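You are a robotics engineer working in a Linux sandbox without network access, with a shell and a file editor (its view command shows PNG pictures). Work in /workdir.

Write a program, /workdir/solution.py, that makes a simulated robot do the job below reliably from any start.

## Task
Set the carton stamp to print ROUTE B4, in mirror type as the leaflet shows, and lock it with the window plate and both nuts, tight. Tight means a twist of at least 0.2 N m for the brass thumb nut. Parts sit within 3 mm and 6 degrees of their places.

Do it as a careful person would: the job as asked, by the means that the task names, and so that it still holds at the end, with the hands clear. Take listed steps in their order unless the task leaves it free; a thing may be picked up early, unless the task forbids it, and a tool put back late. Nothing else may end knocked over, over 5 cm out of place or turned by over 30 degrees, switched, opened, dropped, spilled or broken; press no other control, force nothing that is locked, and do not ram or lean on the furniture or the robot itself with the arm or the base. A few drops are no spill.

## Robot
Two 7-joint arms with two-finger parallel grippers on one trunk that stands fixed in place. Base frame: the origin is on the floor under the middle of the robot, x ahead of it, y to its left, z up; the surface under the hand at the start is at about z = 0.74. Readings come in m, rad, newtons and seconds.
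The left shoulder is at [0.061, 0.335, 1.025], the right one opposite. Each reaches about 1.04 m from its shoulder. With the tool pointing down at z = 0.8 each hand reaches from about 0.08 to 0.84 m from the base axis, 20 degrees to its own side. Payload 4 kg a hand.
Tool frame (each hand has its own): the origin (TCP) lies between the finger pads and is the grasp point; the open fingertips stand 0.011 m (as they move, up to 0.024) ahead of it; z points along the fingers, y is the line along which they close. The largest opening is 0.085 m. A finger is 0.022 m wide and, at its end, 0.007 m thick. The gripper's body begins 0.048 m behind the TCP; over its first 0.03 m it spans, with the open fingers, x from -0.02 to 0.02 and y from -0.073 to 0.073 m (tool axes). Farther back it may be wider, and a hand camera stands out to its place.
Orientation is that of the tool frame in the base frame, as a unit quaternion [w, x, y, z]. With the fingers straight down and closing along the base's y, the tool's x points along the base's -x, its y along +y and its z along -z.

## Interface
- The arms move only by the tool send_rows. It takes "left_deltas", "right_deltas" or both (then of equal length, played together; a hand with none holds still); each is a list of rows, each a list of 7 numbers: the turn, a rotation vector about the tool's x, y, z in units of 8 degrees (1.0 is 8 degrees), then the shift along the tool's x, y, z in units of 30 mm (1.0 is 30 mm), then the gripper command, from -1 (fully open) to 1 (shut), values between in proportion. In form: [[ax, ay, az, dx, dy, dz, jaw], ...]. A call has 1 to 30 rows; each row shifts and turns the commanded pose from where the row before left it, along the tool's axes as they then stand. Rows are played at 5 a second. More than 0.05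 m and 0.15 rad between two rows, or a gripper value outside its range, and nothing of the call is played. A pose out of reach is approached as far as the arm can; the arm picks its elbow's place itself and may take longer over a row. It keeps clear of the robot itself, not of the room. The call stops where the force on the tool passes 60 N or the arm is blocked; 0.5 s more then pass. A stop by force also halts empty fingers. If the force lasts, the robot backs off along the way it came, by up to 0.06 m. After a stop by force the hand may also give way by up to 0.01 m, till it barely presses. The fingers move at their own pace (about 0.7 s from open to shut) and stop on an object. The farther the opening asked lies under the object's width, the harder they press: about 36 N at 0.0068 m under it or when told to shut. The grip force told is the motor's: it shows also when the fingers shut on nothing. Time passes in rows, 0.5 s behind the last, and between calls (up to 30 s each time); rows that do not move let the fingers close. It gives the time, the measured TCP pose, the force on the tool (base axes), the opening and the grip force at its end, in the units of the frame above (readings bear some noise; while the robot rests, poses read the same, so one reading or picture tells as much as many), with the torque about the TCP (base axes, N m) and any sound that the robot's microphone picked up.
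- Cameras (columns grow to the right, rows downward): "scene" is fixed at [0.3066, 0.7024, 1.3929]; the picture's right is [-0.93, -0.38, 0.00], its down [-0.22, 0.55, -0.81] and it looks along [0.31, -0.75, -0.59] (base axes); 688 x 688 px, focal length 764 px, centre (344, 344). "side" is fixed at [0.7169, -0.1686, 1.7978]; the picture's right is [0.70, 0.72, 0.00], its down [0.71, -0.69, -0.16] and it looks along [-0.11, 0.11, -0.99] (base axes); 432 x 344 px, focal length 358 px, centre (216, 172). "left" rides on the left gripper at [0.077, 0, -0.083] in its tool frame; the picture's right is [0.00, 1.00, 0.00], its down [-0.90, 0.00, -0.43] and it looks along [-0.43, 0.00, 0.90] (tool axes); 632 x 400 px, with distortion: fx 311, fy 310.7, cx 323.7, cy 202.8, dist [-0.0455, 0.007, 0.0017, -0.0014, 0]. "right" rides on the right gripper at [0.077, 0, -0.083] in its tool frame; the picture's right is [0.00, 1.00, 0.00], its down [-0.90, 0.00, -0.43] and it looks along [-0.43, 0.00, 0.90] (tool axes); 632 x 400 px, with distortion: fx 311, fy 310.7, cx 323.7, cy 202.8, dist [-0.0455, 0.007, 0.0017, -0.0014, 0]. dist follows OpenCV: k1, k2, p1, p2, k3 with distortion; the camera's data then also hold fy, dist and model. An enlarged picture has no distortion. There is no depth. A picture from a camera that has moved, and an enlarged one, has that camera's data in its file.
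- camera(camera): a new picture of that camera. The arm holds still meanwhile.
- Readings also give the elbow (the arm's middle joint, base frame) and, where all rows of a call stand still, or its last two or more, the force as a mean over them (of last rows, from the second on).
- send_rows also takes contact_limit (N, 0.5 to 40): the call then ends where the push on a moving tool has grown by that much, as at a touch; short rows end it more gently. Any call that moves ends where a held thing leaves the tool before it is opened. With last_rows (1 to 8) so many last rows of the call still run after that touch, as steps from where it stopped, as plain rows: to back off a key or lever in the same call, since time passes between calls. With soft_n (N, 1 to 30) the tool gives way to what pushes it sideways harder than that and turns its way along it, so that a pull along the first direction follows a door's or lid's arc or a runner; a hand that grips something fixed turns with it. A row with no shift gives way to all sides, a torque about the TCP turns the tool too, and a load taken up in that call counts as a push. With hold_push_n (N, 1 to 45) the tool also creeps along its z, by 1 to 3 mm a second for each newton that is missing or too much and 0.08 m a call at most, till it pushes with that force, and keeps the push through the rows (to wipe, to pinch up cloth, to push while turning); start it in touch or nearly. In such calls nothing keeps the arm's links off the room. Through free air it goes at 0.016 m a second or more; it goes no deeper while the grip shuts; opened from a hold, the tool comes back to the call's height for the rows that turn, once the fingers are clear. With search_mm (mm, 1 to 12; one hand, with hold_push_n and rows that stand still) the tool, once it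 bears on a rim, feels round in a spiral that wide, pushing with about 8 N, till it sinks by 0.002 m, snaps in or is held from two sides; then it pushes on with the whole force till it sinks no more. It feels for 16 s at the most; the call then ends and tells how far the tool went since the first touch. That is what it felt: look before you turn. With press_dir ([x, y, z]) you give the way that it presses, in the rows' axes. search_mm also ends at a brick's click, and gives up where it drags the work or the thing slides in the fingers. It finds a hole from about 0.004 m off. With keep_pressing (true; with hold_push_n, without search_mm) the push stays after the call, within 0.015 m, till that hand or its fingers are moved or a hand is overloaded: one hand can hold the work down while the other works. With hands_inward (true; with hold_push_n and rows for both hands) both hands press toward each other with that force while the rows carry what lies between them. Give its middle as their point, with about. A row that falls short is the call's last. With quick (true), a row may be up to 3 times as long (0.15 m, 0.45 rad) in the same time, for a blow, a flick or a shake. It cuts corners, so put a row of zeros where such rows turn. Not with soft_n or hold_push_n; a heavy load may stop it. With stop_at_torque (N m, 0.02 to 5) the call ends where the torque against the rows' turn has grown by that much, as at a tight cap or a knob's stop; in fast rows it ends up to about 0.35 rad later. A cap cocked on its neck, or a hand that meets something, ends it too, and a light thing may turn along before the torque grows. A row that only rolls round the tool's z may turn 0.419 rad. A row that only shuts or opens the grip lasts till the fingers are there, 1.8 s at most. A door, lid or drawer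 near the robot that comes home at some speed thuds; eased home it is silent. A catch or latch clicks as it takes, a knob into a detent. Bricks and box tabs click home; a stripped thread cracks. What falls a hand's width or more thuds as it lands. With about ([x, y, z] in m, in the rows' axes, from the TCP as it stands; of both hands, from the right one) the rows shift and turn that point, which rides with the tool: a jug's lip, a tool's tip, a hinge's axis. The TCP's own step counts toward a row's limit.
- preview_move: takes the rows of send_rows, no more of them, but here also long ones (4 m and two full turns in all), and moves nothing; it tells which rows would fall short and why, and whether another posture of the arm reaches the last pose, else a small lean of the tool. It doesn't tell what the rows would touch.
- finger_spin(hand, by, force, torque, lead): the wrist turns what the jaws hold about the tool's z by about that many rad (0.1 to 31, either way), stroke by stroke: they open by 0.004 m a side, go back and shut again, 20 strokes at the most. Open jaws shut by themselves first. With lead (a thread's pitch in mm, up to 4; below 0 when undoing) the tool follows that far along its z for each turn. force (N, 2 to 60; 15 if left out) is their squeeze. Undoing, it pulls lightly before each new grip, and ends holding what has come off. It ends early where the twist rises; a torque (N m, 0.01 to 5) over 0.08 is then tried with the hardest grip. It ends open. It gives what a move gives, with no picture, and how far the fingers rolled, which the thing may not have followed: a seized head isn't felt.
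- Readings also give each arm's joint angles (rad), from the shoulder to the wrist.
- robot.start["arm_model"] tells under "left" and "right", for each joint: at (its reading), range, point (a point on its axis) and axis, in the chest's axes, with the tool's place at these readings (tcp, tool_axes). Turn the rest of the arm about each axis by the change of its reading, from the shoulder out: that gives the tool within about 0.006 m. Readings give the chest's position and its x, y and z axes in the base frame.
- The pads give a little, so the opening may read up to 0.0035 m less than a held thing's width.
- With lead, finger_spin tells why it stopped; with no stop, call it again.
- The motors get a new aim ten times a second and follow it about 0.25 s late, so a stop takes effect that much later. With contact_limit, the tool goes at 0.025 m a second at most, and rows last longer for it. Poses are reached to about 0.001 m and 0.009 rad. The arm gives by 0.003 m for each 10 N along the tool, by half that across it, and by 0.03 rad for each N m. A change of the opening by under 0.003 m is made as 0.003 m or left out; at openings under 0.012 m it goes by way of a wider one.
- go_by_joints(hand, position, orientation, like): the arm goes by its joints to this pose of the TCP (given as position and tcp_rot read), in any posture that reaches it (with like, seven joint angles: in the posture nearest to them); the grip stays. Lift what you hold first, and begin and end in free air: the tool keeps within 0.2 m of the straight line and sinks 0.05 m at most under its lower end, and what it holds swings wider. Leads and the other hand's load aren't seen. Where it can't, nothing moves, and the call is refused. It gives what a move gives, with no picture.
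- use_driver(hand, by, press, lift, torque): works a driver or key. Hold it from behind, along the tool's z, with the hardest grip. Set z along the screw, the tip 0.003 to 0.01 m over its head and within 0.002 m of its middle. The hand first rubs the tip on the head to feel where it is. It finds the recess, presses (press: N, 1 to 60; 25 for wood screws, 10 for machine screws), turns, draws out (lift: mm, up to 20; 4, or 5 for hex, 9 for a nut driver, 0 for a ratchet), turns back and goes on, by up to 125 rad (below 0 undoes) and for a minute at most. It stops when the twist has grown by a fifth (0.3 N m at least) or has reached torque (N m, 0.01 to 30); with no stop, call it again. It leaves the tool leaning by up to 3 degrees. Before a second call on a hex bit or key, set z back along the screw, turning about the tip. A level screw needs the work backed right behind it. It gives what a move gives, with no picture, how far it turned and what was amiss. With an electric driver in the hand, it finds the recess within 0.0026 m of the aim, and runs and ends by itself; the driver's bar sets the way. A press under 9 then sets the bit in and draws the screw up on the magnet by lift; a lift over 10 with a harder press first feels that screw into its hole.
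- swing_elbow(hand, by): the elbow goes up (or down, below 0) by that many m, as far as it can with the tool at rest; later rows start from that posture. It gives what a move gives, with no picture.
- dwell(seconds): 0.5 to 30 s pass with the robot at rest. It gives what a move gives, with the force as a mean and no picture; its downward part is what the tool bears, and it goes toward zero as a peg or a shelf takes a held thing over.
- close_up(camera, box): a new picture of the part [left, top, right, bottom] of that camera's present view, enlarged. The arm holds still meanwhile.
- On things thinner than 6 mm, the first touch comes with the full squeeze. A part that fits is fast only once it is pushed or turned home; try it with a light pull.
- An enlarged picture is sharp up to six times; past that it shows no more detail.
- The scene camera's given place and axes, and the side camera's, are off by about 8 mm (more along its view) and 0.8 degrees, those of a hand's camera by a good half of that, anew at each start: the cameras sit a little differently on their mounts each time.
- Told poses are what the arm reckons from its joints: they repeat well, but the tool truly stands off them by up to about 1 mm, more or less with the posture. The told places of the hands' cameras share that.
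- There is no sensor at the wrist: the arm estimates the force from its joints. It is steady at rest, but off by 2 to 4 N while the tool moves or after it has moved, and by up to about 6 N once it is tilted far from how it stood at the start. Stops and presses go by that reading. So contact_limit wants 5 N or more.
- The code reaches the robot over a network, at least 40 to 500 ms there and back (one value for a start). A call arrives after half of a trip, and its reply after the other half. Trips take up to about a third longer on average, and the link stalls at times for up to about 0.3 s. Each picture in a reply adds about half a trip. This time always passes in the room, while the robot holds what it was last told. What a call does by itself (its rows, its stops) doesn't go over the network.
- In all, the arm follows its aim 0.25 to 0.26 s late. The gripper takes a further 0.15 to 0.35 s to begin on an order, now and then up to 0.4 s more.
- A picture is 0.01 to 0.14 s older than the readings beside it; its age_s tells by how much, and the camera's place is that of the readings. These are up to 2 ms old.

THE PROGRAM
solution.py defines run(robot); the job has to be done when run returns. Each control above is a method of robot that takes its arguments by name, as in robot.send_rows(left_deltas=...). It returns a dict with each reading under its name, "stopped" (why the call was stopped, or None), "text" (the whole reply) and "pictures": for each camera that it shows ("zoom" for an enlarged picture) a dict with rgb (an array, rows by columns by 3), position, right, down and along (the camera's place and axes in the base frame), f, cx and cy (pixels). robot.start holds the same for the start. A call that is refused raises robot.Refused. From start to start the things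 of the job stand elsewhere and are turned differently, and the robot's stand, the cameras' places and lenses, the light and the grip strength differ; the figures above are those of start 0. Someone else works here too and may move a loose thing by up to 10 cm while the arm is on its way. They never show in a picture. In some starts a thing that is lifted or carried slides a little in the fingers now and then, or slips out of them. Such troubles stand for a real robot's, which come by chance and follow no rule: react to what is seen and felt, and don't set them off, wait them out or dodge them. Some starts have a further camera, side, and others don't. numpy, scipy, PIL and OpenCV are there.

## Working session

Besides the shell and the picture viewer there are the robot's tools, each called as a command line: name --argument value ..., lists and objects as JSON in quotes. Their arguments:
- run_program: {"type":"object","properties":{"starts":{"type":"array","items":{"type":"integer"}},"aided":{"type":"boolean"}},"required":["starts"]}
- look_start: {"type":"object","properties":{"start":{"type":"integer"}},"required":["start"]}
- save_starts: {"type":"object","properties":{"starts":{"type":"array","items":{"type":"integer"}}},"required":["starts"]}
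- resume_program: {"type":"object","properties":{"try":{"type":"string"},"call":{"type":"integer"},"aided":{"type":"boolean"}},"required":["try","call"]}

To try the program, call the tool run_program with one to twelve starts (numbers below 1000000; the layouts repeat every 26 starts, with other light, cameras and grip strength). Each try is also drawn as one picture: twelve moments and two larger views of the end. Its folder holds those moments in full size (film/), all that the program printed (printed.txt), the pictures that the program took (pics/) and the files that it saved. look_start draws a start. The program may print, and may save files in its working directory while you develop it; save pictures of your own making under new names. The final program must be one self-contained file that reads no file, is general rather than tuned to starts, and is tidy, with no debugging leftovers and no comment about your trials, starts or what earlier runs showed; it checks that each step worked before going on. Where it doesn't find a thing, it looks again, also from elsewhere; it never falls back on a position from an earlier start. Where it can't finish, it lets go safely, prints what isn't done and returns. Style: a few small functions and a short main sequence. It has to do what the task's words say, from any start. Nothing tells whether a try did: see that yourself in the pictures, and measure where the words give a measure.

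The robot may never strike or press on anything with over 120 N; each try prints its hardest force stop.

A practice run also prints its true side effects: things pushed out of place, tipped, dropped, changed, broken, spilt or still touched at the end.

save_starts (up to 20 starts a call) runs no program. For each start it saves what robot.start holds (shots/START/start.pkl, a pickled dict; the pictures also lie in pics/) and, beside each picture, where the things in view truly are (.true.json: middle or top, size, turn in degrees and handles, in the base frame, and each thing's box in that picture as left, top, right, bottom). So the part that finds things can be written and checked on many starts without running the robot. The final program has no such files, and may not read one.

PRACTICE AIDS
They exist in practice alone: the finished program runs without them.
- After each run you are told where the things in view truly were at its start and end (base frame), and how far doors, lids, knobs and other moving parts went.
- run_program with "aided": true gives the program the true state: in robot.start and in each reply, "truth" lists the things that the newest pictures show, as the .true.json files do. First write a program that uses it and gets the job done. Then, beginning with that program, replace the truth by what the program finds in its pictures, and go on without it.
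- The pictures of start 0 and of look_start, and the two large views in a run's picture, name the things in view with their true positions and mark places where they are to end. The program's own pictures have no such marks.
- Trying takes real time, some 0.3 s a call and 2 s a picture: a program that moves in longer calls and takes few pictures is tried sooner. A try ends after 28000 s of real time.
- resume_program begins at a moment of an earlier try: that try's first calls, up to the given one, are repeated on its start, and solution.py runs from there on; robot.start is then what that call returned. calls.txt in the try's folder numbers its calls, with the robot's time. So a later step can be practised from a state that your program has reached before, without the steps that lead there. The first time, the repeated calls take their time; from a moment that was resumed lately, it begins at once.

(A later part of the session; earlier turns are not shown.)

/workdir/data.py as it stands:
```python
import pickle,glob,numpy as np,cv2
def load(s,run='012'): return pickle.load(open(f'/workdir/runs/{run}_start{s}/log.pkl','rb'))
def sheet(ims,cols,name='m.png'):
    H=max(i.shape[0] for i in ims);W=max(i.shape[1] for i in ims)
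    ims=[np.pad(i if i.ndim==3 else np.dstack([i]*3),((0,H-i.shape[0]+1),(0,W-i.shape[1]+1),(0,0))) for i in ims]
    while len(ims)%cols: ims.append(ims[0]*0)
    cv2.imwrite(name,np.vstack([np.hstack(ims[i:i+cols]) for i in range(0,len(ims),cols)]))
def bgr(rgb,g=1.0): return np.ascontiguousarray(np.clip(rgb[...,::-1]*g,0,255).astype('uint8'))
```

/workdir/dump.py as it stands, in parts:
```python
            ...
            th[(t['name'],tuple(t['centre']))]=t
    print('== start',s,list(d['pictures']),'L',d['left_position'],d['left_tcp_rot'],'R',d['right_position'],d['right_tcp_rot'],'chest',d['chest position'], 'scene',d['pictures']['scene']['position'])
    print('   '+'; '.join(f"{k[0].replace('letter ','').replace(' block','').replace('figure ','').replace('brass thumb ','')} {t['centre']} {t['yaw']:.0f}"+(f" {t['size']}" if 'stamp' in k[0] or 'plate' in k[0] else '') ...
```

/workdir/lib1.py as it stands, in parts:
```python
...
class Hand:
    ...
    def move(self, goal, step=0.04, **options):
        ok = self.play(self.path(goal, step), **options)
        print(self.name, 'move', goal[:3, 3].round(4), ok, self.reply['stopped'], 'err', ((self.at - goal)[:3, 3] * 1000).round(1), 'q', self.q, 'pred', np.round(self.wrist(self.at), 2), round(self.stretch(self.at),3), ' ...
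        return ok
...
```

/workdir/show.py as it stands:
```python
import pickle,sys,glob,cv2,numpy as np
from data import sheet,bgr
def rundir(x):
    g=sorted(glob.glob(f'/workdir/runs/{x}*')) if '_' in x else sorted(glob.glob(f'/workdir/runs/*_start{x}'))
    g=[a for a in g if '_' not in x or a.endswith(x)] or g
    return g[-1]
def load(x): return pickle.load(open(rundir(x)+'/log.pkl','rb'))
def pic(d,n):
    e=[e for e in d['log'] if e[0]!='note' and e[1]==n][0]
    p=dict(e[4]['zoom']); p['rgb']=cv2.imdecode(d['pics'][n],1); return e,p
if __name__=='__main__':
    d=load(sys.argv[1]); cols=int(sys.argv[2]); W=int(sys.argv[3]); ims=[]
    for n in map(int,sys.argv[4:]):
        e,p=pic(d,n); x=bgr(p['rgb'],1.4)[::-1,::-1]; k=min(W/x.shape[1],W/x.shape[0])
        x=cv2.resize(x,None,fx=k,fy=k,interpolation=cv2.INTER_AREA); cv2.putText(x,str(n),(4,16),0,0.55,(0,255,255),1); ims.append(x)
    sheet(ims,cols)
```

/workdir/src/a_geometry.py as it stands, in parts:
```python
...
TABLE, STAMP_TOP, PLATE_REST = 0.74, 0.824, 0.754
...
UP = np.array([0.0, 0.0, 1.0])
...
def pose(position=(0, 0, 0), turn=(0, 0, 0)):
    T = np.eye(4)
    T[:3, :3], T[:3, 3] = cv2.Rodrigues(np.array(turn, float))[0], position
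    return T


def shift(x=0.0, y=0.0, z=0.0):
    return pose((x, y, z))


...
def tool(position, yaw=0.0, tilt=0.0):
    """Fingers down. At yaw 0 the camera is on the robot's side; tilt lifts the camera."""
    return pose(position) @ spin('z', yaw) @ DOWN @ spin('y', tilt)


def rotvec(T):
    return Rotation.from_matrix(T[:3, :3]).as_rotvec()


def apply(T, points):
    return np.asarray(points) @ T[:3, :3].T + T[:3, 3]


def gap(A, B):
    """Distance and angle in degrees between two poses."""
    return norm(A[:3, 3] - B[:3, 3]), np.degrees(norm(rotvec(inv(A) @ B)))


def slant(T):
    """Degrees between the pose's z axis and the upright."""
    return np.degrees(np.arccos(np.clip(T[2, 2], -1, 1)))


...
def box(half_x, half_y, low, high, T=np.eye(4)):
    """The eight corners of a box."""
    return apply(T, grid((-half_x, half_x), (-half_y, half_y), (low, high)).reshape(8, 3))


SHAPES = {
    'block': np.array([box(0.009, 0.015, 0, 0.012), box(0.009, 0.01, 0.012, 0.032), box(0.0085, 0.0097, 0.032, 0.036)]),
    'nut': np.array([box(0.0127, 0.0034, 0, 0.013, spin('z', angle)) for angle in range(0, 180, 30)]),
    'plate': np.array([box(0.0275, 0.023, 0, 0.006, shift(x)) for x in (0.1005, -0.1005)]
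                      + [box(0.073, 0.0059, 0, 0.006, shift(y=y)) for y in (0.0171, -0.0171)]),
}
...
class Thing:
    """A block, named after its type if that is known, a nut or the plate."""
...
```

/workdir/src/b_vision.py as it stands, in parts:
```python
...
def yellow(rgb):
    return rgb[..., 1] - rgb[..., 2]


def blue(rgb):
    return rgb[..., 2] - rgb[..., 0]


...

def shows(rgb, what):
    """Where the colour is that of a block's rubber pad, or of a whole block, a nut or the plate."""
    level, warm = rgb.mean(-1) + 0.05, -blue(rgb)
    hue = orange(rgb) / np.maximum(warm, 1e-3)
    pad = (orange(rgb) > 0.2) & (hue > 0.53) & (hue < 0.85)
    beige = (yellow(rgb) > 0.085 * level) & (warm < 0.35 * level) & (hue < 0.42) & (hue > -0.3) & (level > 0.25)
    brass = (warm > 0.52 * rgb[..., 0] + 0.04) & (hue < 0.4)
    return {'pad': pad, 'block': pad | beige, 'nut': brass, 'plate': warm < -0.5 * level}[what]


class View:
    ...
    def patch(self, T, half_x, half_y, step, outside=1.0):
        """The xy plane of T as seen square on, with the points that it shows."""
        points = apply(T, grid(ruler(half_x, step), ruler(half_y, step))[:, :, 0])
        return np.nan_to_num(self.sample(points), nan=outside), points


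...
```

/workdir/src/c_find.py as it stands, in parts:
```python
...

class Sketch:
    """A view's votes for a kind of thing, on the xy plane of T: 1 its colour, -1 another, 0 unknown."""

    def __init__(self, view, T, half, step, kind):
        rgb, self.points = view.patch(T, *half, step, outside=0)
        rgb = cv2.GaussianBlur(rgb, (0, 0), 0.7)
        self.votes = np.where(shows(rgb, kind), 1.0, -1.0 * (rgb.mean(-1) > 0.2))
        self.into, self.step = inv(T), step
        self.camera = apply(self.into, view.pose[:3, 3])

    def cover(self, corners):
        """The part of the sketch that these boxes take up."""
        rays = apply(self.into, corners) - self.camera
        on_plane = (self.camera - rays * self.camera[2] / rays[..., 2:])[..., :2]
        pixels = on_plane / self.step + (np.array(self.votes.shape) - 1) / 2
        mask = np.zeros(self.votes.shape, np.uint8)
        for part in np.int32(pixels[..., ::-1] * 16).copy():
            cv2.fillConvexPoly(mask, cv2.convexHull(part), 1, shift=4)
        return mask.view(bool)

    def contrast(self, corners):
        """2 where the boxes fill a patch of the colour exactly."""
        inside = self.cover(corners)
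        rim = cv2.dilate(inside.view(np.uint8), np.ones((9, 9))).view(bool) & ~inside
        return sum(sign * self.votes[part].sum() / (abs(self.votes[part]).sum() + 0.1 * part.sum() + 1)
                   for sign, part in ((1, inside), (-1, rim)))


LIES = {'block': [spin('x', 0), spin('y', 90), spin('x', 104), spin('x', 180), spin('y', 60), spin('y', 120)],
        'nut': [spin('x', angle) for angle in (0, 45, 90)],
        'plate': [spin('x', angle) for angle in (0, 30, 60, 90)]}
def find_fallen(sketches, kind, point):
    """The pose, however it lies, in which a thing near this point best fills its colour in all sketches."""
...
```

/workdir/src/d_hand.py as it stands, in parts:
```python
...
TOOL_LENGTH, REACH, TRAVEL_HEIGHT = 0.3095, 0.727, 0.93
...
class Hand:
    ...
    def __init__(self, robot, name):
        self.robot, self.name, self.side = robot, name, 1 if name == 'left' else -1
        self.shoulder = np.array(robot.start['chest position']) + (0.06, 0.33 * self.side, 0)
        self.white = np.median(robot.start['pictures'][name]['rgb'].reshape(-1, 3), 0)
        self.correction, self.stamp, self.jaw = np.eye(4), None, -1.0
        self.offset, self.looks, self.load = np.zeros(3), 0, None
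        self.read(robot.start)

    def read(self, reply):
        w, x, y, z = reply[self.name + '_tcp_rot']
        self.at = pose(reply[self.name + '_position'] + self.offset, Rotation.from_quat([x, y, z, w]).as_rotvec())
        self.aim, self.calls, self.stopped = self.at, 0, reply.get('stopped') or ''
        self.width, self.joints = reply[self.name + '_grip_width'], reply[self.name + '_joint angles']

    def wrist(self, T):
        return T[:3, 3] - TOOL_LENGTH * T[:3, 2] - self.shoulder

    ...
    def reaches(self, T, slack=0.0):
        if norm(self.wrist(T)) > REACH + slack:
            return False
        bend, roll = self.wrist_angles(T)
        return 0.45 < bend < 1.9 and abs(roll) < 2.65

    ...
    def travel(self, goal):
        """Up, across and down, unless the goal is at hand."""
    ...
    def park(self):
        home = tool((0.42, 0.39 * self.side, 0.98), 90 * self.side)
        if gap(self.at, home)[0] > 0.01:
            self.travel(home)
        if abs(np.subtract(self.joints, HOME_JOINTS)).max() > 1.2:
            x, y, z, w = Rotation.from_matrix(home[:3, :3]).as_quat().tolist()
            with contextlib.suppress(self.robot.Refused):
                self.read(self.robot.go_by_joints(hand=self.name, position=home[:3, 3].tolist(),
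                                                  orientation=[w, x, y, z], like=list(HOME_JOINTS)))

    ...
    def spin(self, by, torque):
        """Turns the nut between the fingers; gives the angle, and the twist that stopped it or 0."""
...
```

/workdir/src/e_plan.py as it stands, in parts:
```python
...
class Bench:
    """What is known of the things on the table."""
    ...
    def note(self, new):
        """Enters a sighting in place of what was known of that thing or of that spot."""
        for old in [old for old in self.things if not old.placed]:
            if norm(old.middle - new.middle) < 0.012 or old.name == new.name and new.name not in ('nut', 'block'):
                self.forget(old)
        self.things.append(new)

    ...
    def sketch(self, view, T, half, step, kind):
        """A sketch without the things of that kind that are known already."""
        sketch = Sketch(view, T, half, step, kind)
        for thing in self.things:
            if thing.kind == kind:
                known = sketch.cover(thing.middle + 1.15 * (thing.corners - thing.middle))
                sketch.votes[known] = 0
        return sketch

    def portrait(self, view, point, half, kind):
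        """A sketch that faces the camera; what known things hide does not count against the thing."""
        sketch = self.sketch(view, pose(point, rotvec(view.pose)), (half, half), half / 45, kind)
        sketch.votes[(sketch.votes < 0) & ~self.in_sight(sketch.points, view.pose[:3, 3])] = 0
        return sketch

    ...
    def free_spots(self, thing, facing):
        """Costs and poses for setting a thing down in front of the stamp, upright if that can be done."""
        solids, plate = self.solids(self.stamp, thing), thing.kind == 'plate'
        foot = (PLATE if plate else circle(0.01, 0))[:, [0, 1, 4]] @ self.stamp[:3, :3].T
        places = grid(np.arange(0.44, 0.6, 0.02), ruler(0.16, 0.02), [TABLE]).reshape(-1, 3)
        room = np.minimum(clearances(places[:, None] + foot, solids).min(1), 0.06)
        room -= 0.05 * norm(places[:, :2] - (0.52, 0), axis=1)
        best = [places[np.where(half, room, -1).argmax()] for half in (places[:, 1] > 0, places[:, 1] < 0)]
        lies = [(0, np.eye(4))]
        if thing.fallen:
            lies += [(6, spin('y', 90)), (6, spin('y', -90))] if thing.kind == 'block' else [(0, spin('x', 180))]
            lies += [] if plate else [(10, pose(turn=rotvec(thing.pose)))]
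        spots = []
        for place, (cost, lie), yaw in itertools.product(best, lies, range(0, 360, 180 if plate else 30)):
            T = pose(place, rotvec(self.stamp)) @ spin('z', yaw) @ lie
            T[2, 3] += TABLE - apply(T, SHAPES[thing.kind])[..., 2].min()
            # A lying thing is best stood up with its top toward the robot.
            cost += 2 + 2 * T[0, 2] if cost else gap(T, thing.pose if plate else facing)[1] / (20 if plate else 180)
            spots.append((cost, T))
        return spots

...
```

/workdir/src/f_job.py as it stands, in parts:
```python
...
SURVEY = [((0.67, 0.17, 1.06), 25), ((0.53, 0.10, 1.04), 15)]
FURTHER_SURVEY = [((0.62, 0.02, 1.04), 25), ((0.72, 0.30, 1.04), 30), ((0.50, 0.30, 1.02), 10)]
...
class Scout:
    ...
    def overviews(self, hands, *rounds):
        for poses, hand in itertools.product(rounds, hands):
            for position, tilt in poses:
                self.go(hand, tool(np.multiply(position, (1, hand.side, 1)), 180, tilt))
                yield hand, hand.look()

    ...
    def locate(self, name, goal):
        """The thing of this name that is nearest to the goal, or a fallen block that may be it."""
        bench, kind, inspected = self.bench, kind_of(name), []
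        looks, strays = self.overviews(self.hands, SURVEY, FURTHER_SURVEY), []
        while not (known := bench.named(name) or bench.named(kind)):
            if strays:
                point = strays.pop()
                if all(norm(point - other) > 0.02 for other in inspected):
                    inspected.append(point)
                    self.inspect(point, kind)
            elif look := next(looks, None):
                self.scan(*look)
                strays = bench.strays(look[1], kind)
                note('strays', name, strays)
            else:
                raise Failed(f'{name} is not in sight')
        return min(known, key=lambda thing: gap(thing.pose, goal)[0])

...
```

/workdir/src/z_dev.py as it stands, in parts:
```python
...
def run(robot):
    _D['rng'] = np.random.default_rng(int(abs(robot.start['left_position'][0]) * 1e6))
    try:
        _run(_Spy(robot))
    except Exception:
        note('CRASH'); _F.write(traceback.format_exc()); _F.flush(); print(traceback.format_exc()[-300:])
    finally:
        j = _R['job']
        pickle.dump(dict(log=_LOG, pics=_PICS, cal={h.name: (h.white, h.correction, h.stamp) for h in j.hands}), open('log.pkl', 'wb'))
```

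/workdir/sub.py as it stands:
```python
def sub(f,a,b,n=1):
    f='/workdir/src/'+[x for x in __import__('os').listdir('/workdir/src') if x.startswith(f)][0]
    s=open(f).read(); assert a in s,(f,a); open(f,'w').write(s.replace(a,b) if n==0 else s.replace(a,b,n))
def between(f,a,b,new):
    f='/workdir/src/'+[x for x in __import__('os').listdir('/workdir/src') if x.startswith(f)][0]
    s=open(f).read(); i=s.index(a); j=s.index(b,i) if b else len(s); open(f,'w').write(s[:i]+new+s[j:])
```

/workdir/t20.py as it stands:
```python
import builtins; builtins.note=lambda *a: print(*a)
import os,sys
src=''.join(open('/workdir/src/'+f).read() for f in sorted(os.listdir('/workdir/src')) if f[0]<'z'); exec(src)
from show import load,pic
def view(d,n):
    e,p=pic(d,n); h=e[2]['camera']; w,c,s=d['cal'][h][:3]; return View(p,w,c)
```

```bash
cd /workdir; grep -v -e ' seen ' -e ' set ' -e label runs/017_start8/dev.txt | cut -c1-140 | tail -n +76 | head -30;  tail -n 5 runs/017_start9/dev.txt | cut -c1-200; python show.py 017_start6 4 400 96 95 94 179 391 390 389 261 2>&1 | tail -1;  python - <<'EOF'
from show import *
for r in ('017_start6','017_start8','017_start9'):
    d=load(r); print(r,[e[1] for e in d['log'] if e[0]=='close_up' and e[1]>75][:200])
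EOF
```

```text
#404 t966 strays B ()
#404 t966 plan B left True 6.354 0.02 30 0 [0.584 0.343 0.758]
#413 t988 gripped B 0.02 [-0.1  1.  -0. ]
#417 t998 touch [0. 0.] [ 0.2  0.6 -0.1] 6.5
#424 t1010 plan 4 left True 1.099 0.02 6 0 [ 0.559 -0.149  0.758]
#433 t1027 gripped 4 0.02 [1.1 0.1 1.1]
#437 t1038 touch [0. 0.] [ 0.6  0.8 -0.1] 6.5
#442 t1045 plan plate left True 2.987 0.046 12.02 0 [0.796 0.07  0.757]
#450 t1062 gripped plate 0.0464 [ 0.6  0.2 -0.3]
#453 t1068 INJECTED plate
#453 t1068 LOST plate [0.663 0.073 0.93 ]
#457 t1076 strays plate ([ 0.658 -0.022  0.828] [0.655 0.151 0.828])
#465 t1101 fallen plate 1.245 [0.658 0.078 0.838] 60.88
#465 t1101 FAILED no hand can get at plate
#469 t1120 strays plate ([ 0.658 -0.022  0.828] [0.655 0.149 0.828])
#476 t1144 fallen plate 1.246 [0.657 0.075 0.839] 58.6
#476 t1144 FAILED no hand can get at plate
#479 t1156 strays plate ([ 0.658 -0.022  0.828] [0.655 0.149 0.828])
#486 t1180 fallen plate 1.285 [0.657 0.07  0.843] 58.88
#486 t1180 FAILED no hand can get at plate
#489 t1191 strays plate ([0.655 0.149 0.828] [ 0.662 -0.006  0.853])
#496 t1211 fallen plate 1.343 [0.661 0.075 0.842] 59.19
#496 t1211 FAILED no hand can get at plate
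#333 t621 strays E ([ 0.49  -0.242  0.748])
#336 t629 FAILED the left hand did not get where it was sent (out of reach)
#343 t634 strays E ([ 0.492 -0.242  0.748])
#346 t642 FAILED the left hand did not get where it was sent (out of reach)
#347 t644 STOP send_rows row 5 (right hand): the force on the tool passed its limit at 65 N (the readings are from 
KeyError: 'zoom'
017_start6 [77, 78, 79, 80, 81, 82, 85, 87, 89, 92, 94, 96, 109, 110, 111, 112, 113, 114, 115, 116, 119, 121, 123, 135, 136, 137, 138, 139, 143, 145, 147, 160, 161, 162, 163, 164, 165, 168, 170, 172, 184, 185, 186, 187, 188, 189, 193, 195, 197, 210, 211, 212, 213, 214, 215, 216, 217, 220, 222, 224, 238, 239, 240, 241, 242, 243, 244, 245, 247, 248, 250, 252, 254, 257, 259, 261, 278, 279, 280, 281, 282, 284, 285, 286, 287, 288, 290, 292, 294, 311, 312, 313, 314, 315, 316, 318, 319, 324, 325, 337, 340, 341, 342, 347, 348, 361, 365, 366, 377, 378, 379, 380, 381, 382, 387, 389, 391, 394, 395, 396, 397, 398, 399, 400, 401, 405, 407, 409, 412, 413, 414, 415, 416, 417, 418, 419, 423, 425, 427, 431, 432, 433, 434, 435, 439, 441, 443]
017_start8 [76, 78, 95, 97, 98, 102, 103, 116, 118, 119, 120, 124, 125, 138, 142, 143, 154, 155, 156, 159, 161, 163, 180, 182, 183, 187, 188, 200, 204, 205, 206, 219, 224, 225, 236, 237, 239, 241, 243, 253, 254, 256, 258, 260, 270, 271, 273, 275, 277, 289, 290, 292, 294, 296, 314, 315, 318, 320, 322, 339, 340, 343, 345, 347, 364, 366, 367, 371, 372, 385, 389, 390, 401, 403, 404, 408, 409, 422, 424, 428, 429, 442, 446, 457, 461, 463, 465, 469, 472, 474, 476, 479, 482, 484, 486, 489, 492, 494, 496]
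017_start9 [80, 81, 92, 93, 94, 95, 96, 97, 98, 101, 103, 105, 121, 122, 123, 124, 125, 126, 128, 129, 133, 134, 147, 149, 150, 151, 157, 158, 171, 175, 176, 186, 187, 188, 189, 190, 192, 196, 198, 200, 202, 218, 219, 220, 221, 222, 224, 226, 228, 230, 247, 248, 249, 250, 251, 253, 254, 259, 260, 272, 276, 277, 278, 279, 280, 293, 297, 298, 309, 310, 311, 312, 313, 319, 320, 321, 322, 323, 329, 330, 331, 332, 333, 339, 340, 341, 342, 343]
```

```bash
cd /workdir; cat > t23.py <<'EOF'
from t20 import *
from data import sheet
import time
def overlay(v,T,kind,W=330):
    im=(np.clip(v.rgb/1.4,0,1)*255).astype(np.uint8)[...,::-1].copy()
    if T is not None:
      for b in apply(inv(v.pose)@T,SHAPES[kind]):
        px=b[:,:2]/b[:,2:]*v.f+v.centre
        for i in range(8):
            for j in (1,2,4):
                if not i&j: cv2.line(im,tuple(px[i].astype(int)),tuple(px[i|j].astype(int)),(0,255,0),1)
    m=np.zeros_like(im); m[shows(v.rgb,kind)]=(255,255,255); m[shows(v.rgb,'pad')]=(0,128,255)
    k=W/im.shape[1]
    return [cv2.resize(a,None,fx=k,fy=k,interpolation=cv2.INTER_AREA) for a in (im,m)]
def cases(r):
    d=load(r); out=[]; L=d['log']
    for i,e in enumerate(L):
        if e[0]=='note' and e[2][0]=='fallen':
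            ns=[x[1] for x in L[:i] if x[0]=='close_up'][-3:]
            out.append((d,ns,e[2]))
    return out
def truth(d,n):
    e=[e for e in d['log'] if e[0]!='note' and e[1]==n][0]
    return [(t['name'],t['centre'],t['yaw'],t['tilt']) for t in e[3].get('truth',[]) if t['tilt']>5]
if __name__=='__main__':
  ims=[]
  for r,last in (('017_start6',96),('017_start6',391),('017_start8',243),('017_start8',465)):
    d,ns,info=[c for c in cases(r) if c[1][-1]==last][0]; kind=info[1]; P=info[3]
    vs=[view(d,n) for n in ns]; half=0.17 if kind=='plate' else 0.04
    t0=time.time(); th=find_fallen([Sketch(v,pose(P,rotvec(v.pose)),(half,half),half/45,kind) for v in vs],kind,P); print(time.time()-t0, truth(d,last))
    for v in vs: ims+=overlay(v,th and th.pose,kind)
  sheet(ims,6)
EOF
python t23.py
```

```text
fallen block 1.2076510206295508 [0.58842389 0.09414747 0.75307661] 104.84233943360046
1.3472867012023926 [('letter r block', [0.587, 0.093, 0.749], -98.0, 90)]
fallen block 1.2177746492803376 [ 0.71517383 -0.02874659  0.75748928] 84.42920643992431
1.355370044708252 [('letter u block', [0.716, -0.029, 0.757], -124.0, 84)]
fallen block 1.4770663880985726 [ 0.7302407  -0.08989453  0.75076869] 86.93198303069158
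1.3511521816253662 [('letter e block', [0.73, -0.09, 0.749], 112.0, 90)]
fallen plate 1.202381739126992 [0.65702942 0.06897558 0.84363113] 59.337473079652504
1.2779479026794434 [('window plate', [0.657, 0.071, 0.843], -89.0, 49)]
```

View /workdir/m.png

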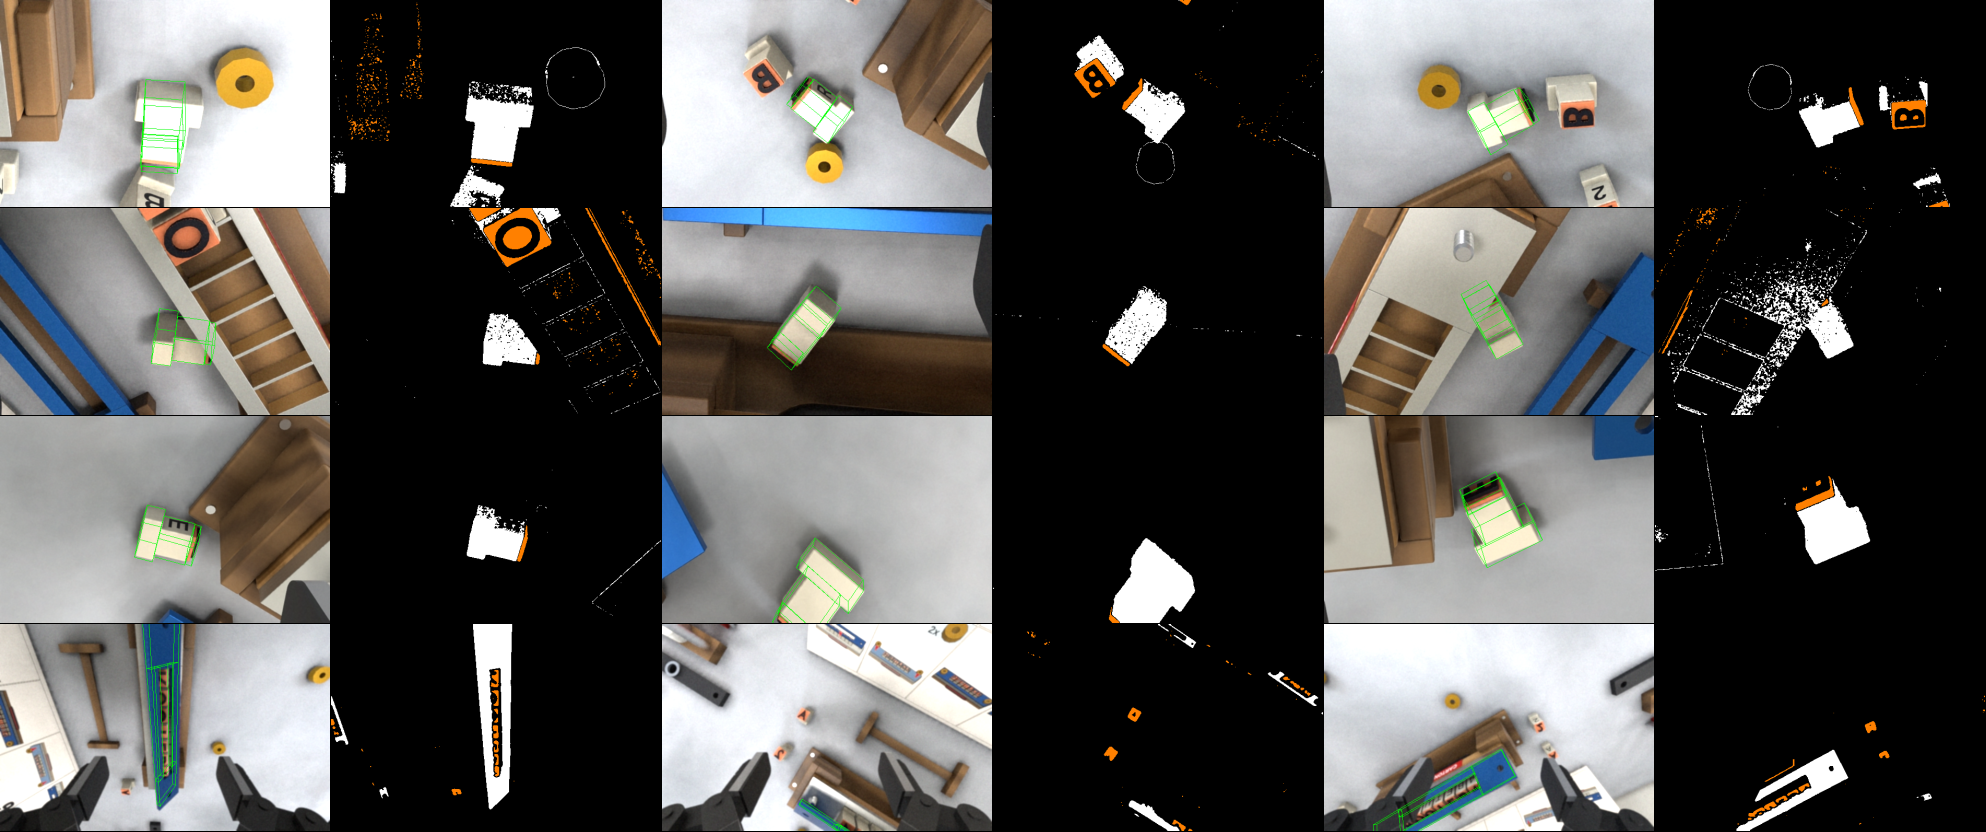

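```bash
cd /workdir; cat > calls.py <<'EOF'
import sys
from show import *
d=load(sys.argv[1]); a,b=int(sys.argv[2]),int(sys.argv[3])
np.set_printoptions(precision=3,suppress=True,linewidth=200)
for e in d['log']:
    if e[0]!='note' and a<=e[1]<=b and e[0]!='close_up':
        k=e[2]; h='left' if 'left_deltas' in k or k.get('hand')=='left' else 'right'; r=e[3]
        rows=k.get(h+'_deltas',[])
        print(e[1],e[0],h,len(rows),'L',np.array(r['left_position']),'R',np.array(r['right_position']),'w %.3f'%r[h+'_grip_width'],'F',np.round(r[h+'_ft_force']),'q',np.round(r[h+'_joint angles'],1),(r.get('stopped') or '')[:60])
        if len(sys.argv)>4: print('   ',r['text'][:int(sys.argv[4])].replace('\n',' '))
EOF
python calls.py 017_start9 337 350; python calls.py 017_start9 344 347 400
```

```text
337 send_rows left 18 L [0.665 0.162 1.079] R [ 0.421 -0.39   0.98 ] w 0.085 F [1. 1. 1.] q [ 0.4  0.5  0.1  1.2  0.1  1.  -0.4] 
338 send_rows left 2 L [0.669 0.168 1.06 ] R [ 0.421 -0.39   0.98 ] w 0.085 F [ 1.  1. -0.] q [ 0.4  0.5  0.1  1.3  0.1  1.  -0.3] 
344 send_rows left 18 L [ 0.498 -0.324  0.933] R [ 0.419 -0.397  0.979] w 0.085 F [ 4. 14.  1.] q [ 0.9  1.1 -0.3  0.4  0.2  1.3  0.5] 
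345 send_rows left 2 L [ 0.498 -0.326  0.933] R [ 0.419 -0.396  0.98 ] w 0.085 F [ 3. 13.  1.] q [ 0.9  1.1 -0.3  0.4  0.2  1.3  0.5] 
346 send_rows left 2 L [ 0.498 -0.326  0.933] R [ 0.419 -0.396  0.98 ] w 0.085 F [ 3. 13.  1.] q [ 0.9  1.1 -0.3  0.4  0.2  1.3  0.5] 
347 send_rows left 22 L [ 0.467 -0.228  0.885] R [ 0.412 -0.365  0.967] w 0.085 F [ 3.  5. -9.] q [ 0.9  1.  -0.3  0.7  0.2  1.3  0.5] stopped in row 5 (right hand): the force on the tool passed 
348 send_rows left 4 L [ 0.462 -0.252  0.944] R [ 0.413 -0.363  0.974] w 0.085 F [  2.  -1. -14.] q [ 0.9  1.  -0.3  0.7  0.2  1.4  0.5] 
349 send_rows left 3 L [ 0.466 -0.231  0.94 ] R [ 0.413 -0.362  0.971] w 0.085 F [-2. -5. -8.] q [ 0.9  1.  -0.3  0.6  0.2  1.4  0.5] 
350 send_rows left 2 L [ 0.47  -0.226  0.934] R [ 0.411 -0.364  0.967] w 0.085 F [-0. -1. -2.] q [ 0.8  1.  -0.3  0.7  0.2  1.4  0.5] 
344 send_rows left 18 L [ 0.498 -0.324  0.933] R [ 0.419 -0.397  0.979] w 0.085 F [ 4. 14.  1.] q [ 0.9  1.1 -0.3  0.4  0.2  1.3  0.5] 
    t: 640.3 left_position: [0.4985, -0.3243, 0.9335] left_tcp_rot: [0.043, 0.703, -0.692, 0.157] left_ft_force: [3.6, 14.1, 0.8] left_torque: [-1.63, 0.42, -0.02] left_grip_width: 0.0848 left_grasp_force: 0.1 left_joint angles: [0.918, 1.114, -0.283, 0.429, 0.25, 1.288, 0.52] left_elbow: [0.2929, 0.0342, 1.2122] left hand out of reach, approached as far as the arm can: row 17 (row 17: the arm would m
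345 send_rows left 2 L [ 0.498 -0.326  0.933] R [ 0.419 -0.396  0.98 ] w 0.085 F [ 3. 13.  1.] q [ 0.9  1.1 -0.3  0.4  0.2  1.3  0.5] 
    t: 641.2 left_position: [0.498, -0.3257, 0.9335] left_tcp_rot: [0.048, 0.703, -0.692, 0.158] left_ft_force: [2.9, 13.2, 0.7] left_torque: [-1.47, 0.29, 0.01] left_grip_width: 0.0848 left_grasp_force: 0.0 left_joint angles: [0.913, 1.112, -0.288, 0.438, 0.246, 1.276, 0.524] left_elbow: [0.2938, 0.0361, 1.2131] left hand out of reach, approached as far as the arm can: row 1 (row 1: the arm would mee
346 send_rows left 2 L [ 0.498 -0.326  0.933] R [ 0.419 -0.396  0.98 ] w 0.085 F [ 3. 13.  1.] q [ 0.9  1.1 -0.3  0.4  0.2  1.3  0.5] 
    t: 642.0 left_position: [0.498, -0.3257, 0.9335] left_tcp_rot: [0.048, 0.703, -0.692, 0.158] left_ft_force: [2.9, 13.2, 0.7] left_torque: [-1.46, 0.31, 0.01] left_grip_width: 0.0848 left_grasp_force: 0.1 left_joint angles: [0.913, 1.112, -0.288, 0.438, 0.246, 1.278, 0.524] left_elbow: [0.2938, 0.0361, 1.2131] left hand out of reach, approached as far as the arm can: row 1 (row 1: the arm would mee
347 send_rows left 22 L [ 0.467 -0.228  0.885] R [ 0.412 -0.365  0.967] w 0.085 F [ 3.  5. -9.] q [ 0.9  1.  -0.3  0.7  0.2  1.3  0.5] stopped in row 5 (right hand): the force on the tool passed 
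    t: 643.6 left_position: [0.467, -0.2276, 0.8853] left_tcp_rot: [0.014, 0.73, -0.682, 0.036] left_ft_force: [3.0, 4.9, -9.2] left_torque: [-0.44, 0.1, 0.0] left_grip_width: 0.0848 left_grasp_force: 0.1 left_joint angles: [0.852, 1.031, -0.271, 0.717, 0.229, 1.337, 0.475] left_elbow: [0.3021, 0.0629, 1.2421] right_position: [0.4119, -0.3655, 0.9673] right_tcp_rot: [0.078, 0.665, 0.742, -0.043] right
```

View /workdir/runs/017_start9/film.png

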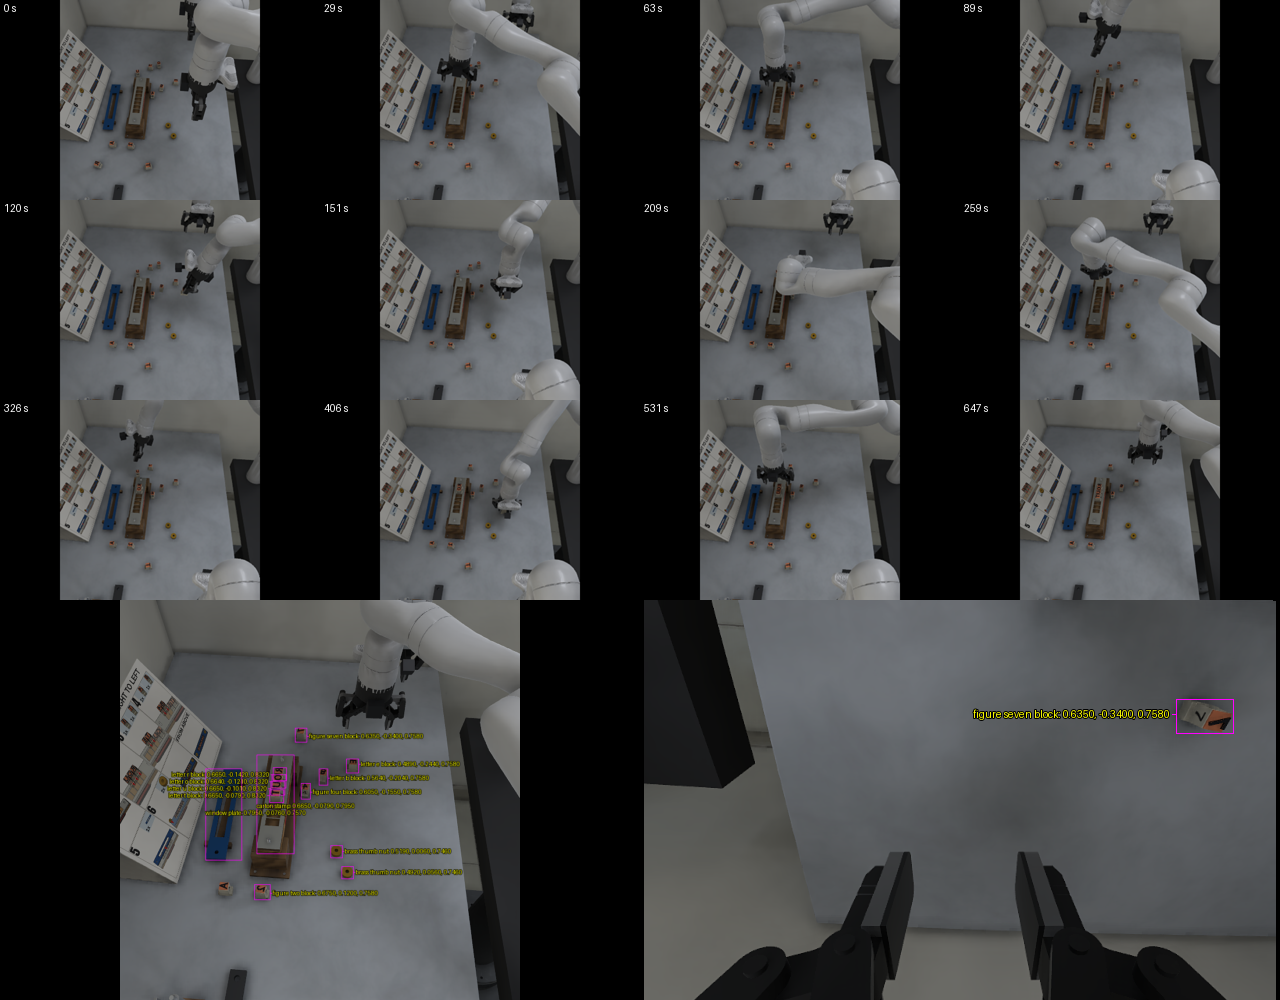

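```bash
cd /workdir; cat > t24.py <<'EOF'
from t23 import *
ims=[]
for r,last in (('017_start6',96),('017_start6',391),('017_start8',163),('017_start9',230)):
    d,ns,info=[c for c in cases(r) if c[1][-1]==last][0]
    for n in ns:
        v=view(d,n); rgb=cv2.GaussianBlur(v.rgb,(0,0),2); lv=rgb.mean(-1)+0.05
        a=yellow(rgb)/lv; b=-blue(rgb)/lv
        im=(np.clip(v.rgb/1.4,0,1)*255).astype(np.uint8)[...,::-1]
        f=lambda x: cv2.applyColorMap((np.clip(np.floor(x*8)/8,0,1)*255).astype(np.uint8),cv2.COLORMAP_TURBO)
        ims+=[cv2.resize(x,(310,196),interpolation=cv2.INTER_AREA) for x in (im,f(a/0.16))]
sheet(ims,6)
EOF
python t24.py
```

```text
(no output)
```

View /workdir/m.png

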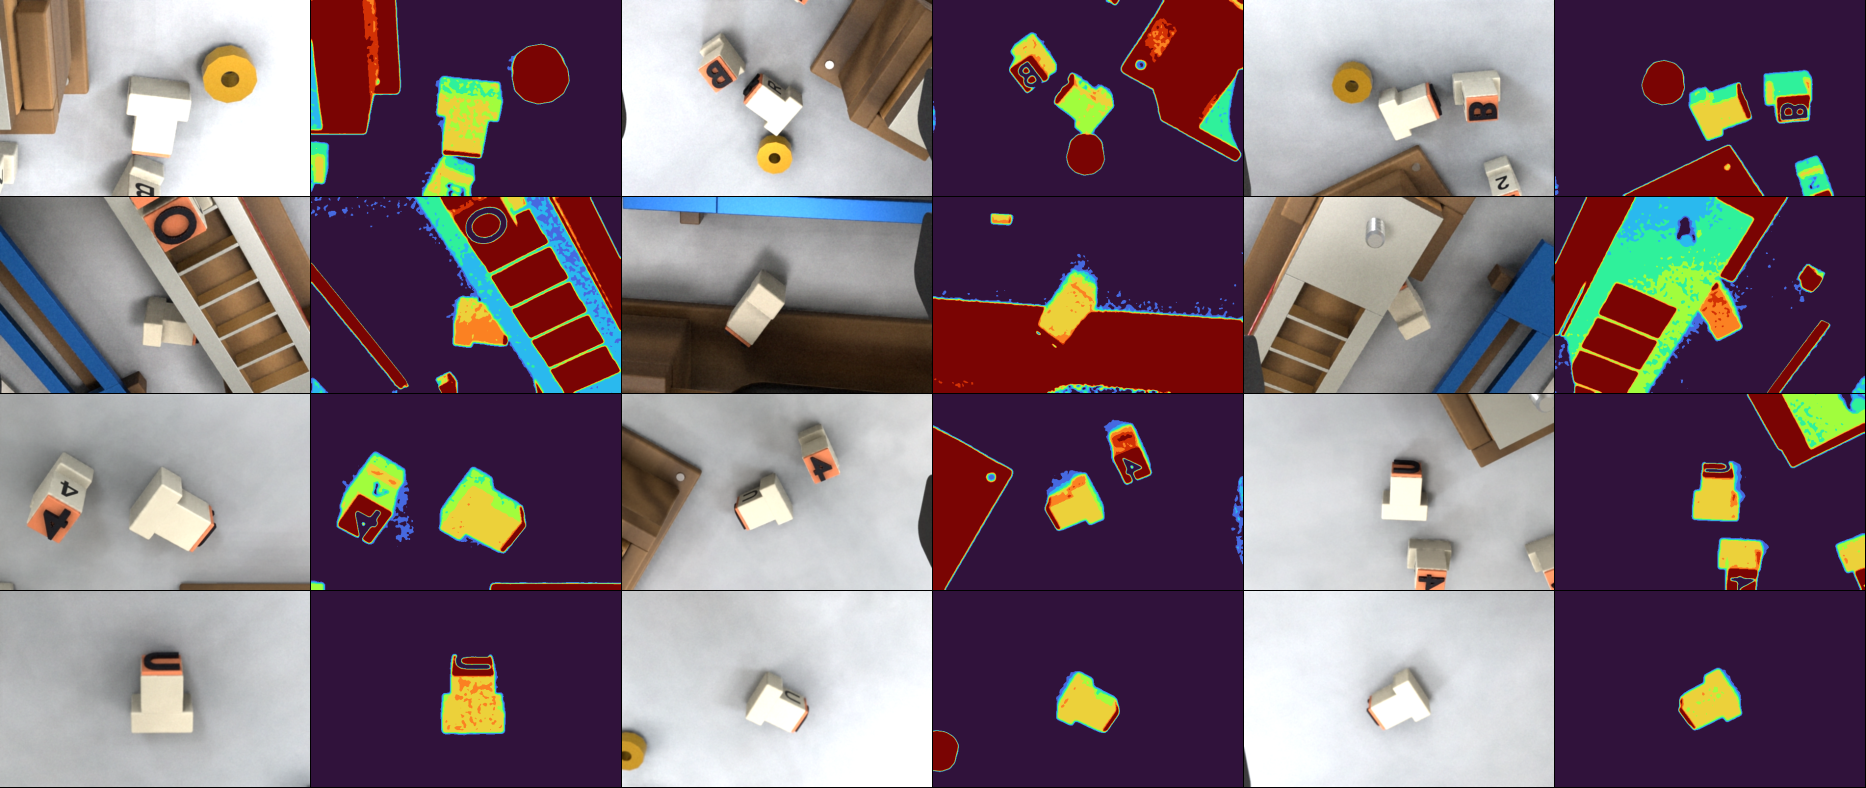

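```bash
cd /workdir; python - <<'EOF'
from sub import *
sub('b','def shows(rgb, what):','def shows(rgb, what, creamy=0.05):')
sub('b','(yellow(rgb) > 0.085 * level)','(yellow(rgb) > creamy * level)')
between('c','class Sketch','    def contrast','''class Sketch:
    """A view's votes for a kind of thing, on the xy plane of T: 1 its colour, -1 another, 0 unknown."""

    def __init__(self, view, T, half, step, kind, stamp):
        rgb, self.points = view.patch(T, *half, step, outside=0)
        self.into, self.step = inv(T), step
        self.camera = apply(self.into, view.pose[:3, 3])
        # The stamp's top is itself a little creamy.
        creamy = np.where(self.cover([box(0.132, 0.028, -0.03, 0, stamp)]), 0.095, 0.05)
        rgb = cv2.GaussianBlur(rgb, (0, 0), 0.7)
        self.votes = np.where(shows(rgb, kind, creamy), 1.0, -1.0 * (rgb.mean(-1) > 0.2))

    def cover(self, corners):
        """The part of the sketch that these boxes take up."""
        rays = apply(self.into, corners) - self.camera
        on_plane = (self.camera - rays * self.camera[2] / rays[..., 2:])[..., :2]
        mask = np.zeros(self.points.shape[:2], np.uint8)
        pixels = on_plane / self.step + (np.array(mask.shape) - 1) / 2
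        for part in np.int32(pixels[..., ::-1] * 16).copy():
            cv2.fillConvexPoly(mask, cv2.convexHull(part), 1, shift=4)
        return mask.view(bool)

''')
between('c','LIES = {',None,'''LIES = {'block': [spin('x', 0), spin('y', 90), spin('x', 104), spin('x', 180)],
        'nut': [spin('x', 0), spin('x', 90)],
        'plate': [spin('x', 0), spin('x', 90)]}


def on_table(kind, T):
    return shift(z=TABLE - apply(T, SHAPES[kind])[..., 2].min()) @ T


def find_stray(sketches, kind, point):
    """The thing near this point, however it lies, as it best fills its colour in all sketches; or None."""
    shape, random = SHAPES[kind], np.random.default_rng(0)
    middle = shape[..., 2].max() / 2 * UP
    radius = norm(shape - middle, axis=-1).max()

    def score(T):
        corners = apply(T, shape)
        sunk = max(TABLE - 0.001 - corners[..., 2].min(), 0)
        return sum(sketch.votes[sketch.cover(corners)].sum() for sketch in sketches) - sunk * 3e5

    def climb(T, tries, step, free):
        best = score(T)
        for _ in range(tries):
            x = random.normal(0, step, 6) * (random.random(6) < 0.5)
            moved = shift(*apply(T, middle) + x[:3] * (1, 1, free)) @ pose(turn=x[5] / radius * UP)
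            moved = moved @ pose(turn=rotvec(T)) @ pose(turn=free * x[3:] * (1 / 0.02, 1 / radius, 0)) @ pose(-middle)
            if (tried := score(moved)) > best:
                best, T = tried, moved
        return best, T

    def best_of(poses, free):
        for keep, tries, step in ((20, 50, 0.005), (6, 200, 0.002), (1, 300, 0.0008)):
            ranked = sorted((climb(T, tries, step, free) for T in poses), key=lambda found: -found[0])
            poses = [T for _, T in ranked[:keep]]
        return ranked[0]

    def about(centre, lies):
        return [pose(centre) @ spin('z', yaw) @ lie @ pose(-middle) for lie in lies for yaw in range(0, 360, 20)]

    point = apply(best_of(about(point, LIES[kind][:2]), 1)[1], middle)
    stable = [on_table(kind, T) for T in about(point, LIES[kind])]
    if kind == 'plate':
        stable += about((*point[:2], PLATE_REST + 0.003), LIES[kind][:1])
    stable_score, T = best_of(stable, 0)
    leaning = [spin(axis, angle) for axis in 'xy' for angle in (45, 135)]
    free_score, free = best_of(about(point, LIES[kind] + leaning) + [T], 1)
    note('stray', kind, stable_score / max(free_score, 1), apply(free, middle), slant(free))
    fallen = slant(T) > 1
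    if stable_score < 0.94 * free_score:
        T, fallen = free, True
    if kind != 'block' and slant(T) > 90:
        T = T @ pose(2 * middle) @ spin('x', 180)
    if kind == 'plate' and T[1, 0] > 0:
        T = T @ spin('z', 180)
    contrast = np.median([sketch.contrast(apply(T, shape)) for sketch in sketches])
    note('fallen', kind, contrast, apply(T, middle), slant(T))
    return Thing(kind, T, fallen) if contrast > 1.1 else None


''')
sub('e','Sketch(view, T, half, step, kind)','Sketch(view, T, half, step, kind, self.stamp)')
sub('e','''            T = pose(place, rotvec(self.stamp)) @ spin('z', yaw) @ lie
            T[2, 3] += TABLE - apply(T, SHAPES[thing.kind])[..., 2].min()
''','''            T = on_table(thing.kind, pose(place, rotvec(self.stamp)) @ spin('z', yaw) @ lie)
''')
sub('f','find_fallen','find_stray')
sub('d','''        if norm(self.wrist(T)) > REACH + slack:
            return False
''','''        """Whether the arm gets to T with its wrist at ease and clear of the other, parked hand."""
        hand = apply(T, [(0, 0, 0), (0, 0, -TOOL_LENGTH)])[:, :2]
        if norm(self.wrist(T)) > REACH + slack or norm(hand - self.home[:2, 3] * (1, -1), axis=1).min() < 0.25:
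            return False
''')
sub('d','''        home = tool((0.42, 0.39 * self.side, 0.98), 90 * self.side)
        if gap(self.at, home)[0] > 0.01:
            self.travel(home)
''','''        if gap(self.at, self.home)[0] > 0.01:
            self.travel(self.home)
''')
sub('d','Rotation.from_matrix(home[','Rotation.from_matrix(self.home[')
sub('d','position=home[','position=self.home[')
sub('d','''        self.white = np''','''        self.home = tool((0.42, 0.39 * self.side, 0.98), 90 * self.side)
        self.white = np''')
sub('f','''        looks, strays = self.overviews(self.hands, SURVEY, FURTHER_SURVEY), []
''','''        hands = self.hands[::-1] if bench.trail and bench.trail[-1][1] < 0 else self.hands
        looks, strays = self.overviews(hands, SURVEY, FURTHER_SURVEY), []
''')
EOF
cat > t25.py <<'EOF'
from t23 import *
LOG=[]; builtins.note=lambda *a: LOG.append(a)
N={'letter r':'R','letter o':'O','letter u':'U','letter t':'T','letter e':'E','letter b':'B','figure four':'4','figure seven':'7','figure two':'2','letter a':'A','brass':'nut','window':'plate'}
np.set_printoptions(precision=3,suppress=True)
def bench_at(d,n,cam):
    b=Bench(); b.stamp=d['cal'][cam][2]; seen={}
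    for e in d['log']:
        if e[0]!='note' and e[1]<=n:
            for t in e[3].get('truth',[]):
                for k,v in N.items():
                    if t['name'].startswith(k): seen[v+(str(round(t['centre'][1],1)) if v=='nut' else '')]=(v,t)
    return b,seen
ims=[]
for r in sys.argv[1:]:
  for d,ns,info in cases(r):
    kind=info[1]; P=info[3]+(0.005,-0.004,0); vs=[view(d,n) for n in ns]; half=0.17 if kind=='plate' else 0.04
    b,seen=bench_at(d,ns[-1],pic(d,ns[0])[0][2]['camera']); tr=None
    for v,t in seen.values():
        c=t['centre']
        if t['tilt']<3: b.things.append(Thing(v,shift(c[0],c[1],t['foot_top_z'][0])@spin('z',t['yaw'])))
        elif norm(c-P)<0.03: tr=(c,t['tilt'])
    t0=time.time(); th=find_stray([b.portrait(v,P,half,kind) for v in vs],kind,P)
    print(r,ns[-1],'ratio %.2f free %.0f contrast %.2f'%(LOG[-2][2],LOG[-2][4],LOG[-1][2]),'slant %.0f'%LOG[-1][4],tr and ((LOG[-1][3]-tr[0])*1000).round(1),tr and tr[1],'%.0fs'%(time.time()-t0))
    ims.append(overlay(vs[0],th and th.pose,kind,220)[0])
sheet(ims,8)
EOF
python t25.py 017_start6 017_start8 017_start9
```

```text
017_start6 89 ratio 0.28 free 129 contrast 0.33 slant 129 None None 6s
017_start6 96 ratio 0.99 free 97 contrast 1.59 slant 90 [0.3 0.4 0. ] 90 7s
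017_start6 123 ratio 0.99 free 94 contrast 1.58 slant 90 [-0.3  0.4  0. ] 90 7s
017_start6 147 ratio 0.99 free 95 contrast 1.57 slant 90 [0.5 0.2 0. ] 90 6s
017_start6 172 ratio 0.99 free 96 contrast 1.59 slant 90 [0.1 0.2 0. ] 90 7s
017_start6 197 ratio 0.99 free 97 contrast 1.58 slant 90 [0.1 0.7 0. ] 90 6s
017_start6 224 ratio 0.99 free 98 contrast 1.53 slant 90 [0.1 0.7 0. ] 90 7s
017_start6 254 ratio 0.00 free 92 contrast 0.67 slant 92 None None 6s
017_start6 261 ratio 0.99 free 93 contrast 1.54 slant 90 [0.  0.8 0. ] 90 7s
017_start6 294 ratio 0.99 free 87 contrast 1.59 slant 90 [-0.1  1.1  0. ] 90 7s
017_start6 391 ratio 0.88 free 87 contrast 1.58 slant 87 [-0.2  0.6  0.3] 84 7s
017_start6 409 ratio 0.88 free 84 contrast 1.58 slant 84 [-0.1  0.6  0.2] 84 7s
017_start6 427 ratio 0.87 free 85 contrast 1.58 slant 85 [-0.5  0.7  0. ] 84 7s
017_start6 443 ratio 0.87 free 85 contrast 1.58 slant 85 [-0.3  0.5 -0.2] 84 7s
017_start8 78 ratio 1.00 free 92 contrast 1.60 slant 90 [ 1.4 -0.3  0. ] 90 7s
017_start8 163 ratio 1.00 free 86 contrast 1.58 slant 90 [0.9 0.  0. ] 90 7s
017_start8 243 ratio 1.00 free 90 contrast 1.57 slant 90 [ 0.5 -0.5  0. ] 90 7s
017_start8 260 ratio 1.00 free 90 contrast 1.58 slant 90 [ 0.7 -0.7  0. ] 90 7s
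017_start8 277 ratio 1.00 free 90 contrast 1.58 slant 90 [ 0.5 -0.5  0. ] 90 7s
017_start8 296 ratio 1.00 free 90 contrast 1.56 slant 90 [ 0.4 -0.4  0. ] 90 7s
017_start8 322 ratio 0.99 free 91 contrast 1.60 slant 90 [ 2.4 -1.2  0. ] 90 7s
017_start8 347 ratio 0.99 free 83 contrast 1.60 slant 90 [ 1.2 -0.7  0. ] 90 7s
017_start8 465 ratio -0.08 free 120 contrast 1.24 slant 60 [-1.  -1.1  0.9] 49 6s
017_start8 476 ratio -0.09 free 119 contrast 1.18 slant 61 [-1.4 -2.3  2.6] 49 6s
017_start8 486 ratio -0.11 free 60 contrast 1.26 slant 60 [-0.5 -2.3  1. ] 49 6s
017_start8 496 ratio -0.32 free 60 contrast 1.41 slant 60 [ 4.2  1.9 -3.4] 49 6s
017_start9 105 ratio 1.00 free 90 contrast 1.61 slant 90 [-0.5 -0.   0. ] 90 7s
017_start9 202 ratio 0.99 free 90 contrast 1.57 slant 90 [1.1 0.6 0. ] 90 7s
017_start9 230 ratio 0.99 free 87 contrast 1.62 slant 90 [0.4 0.8 0. ] 90 7s
```

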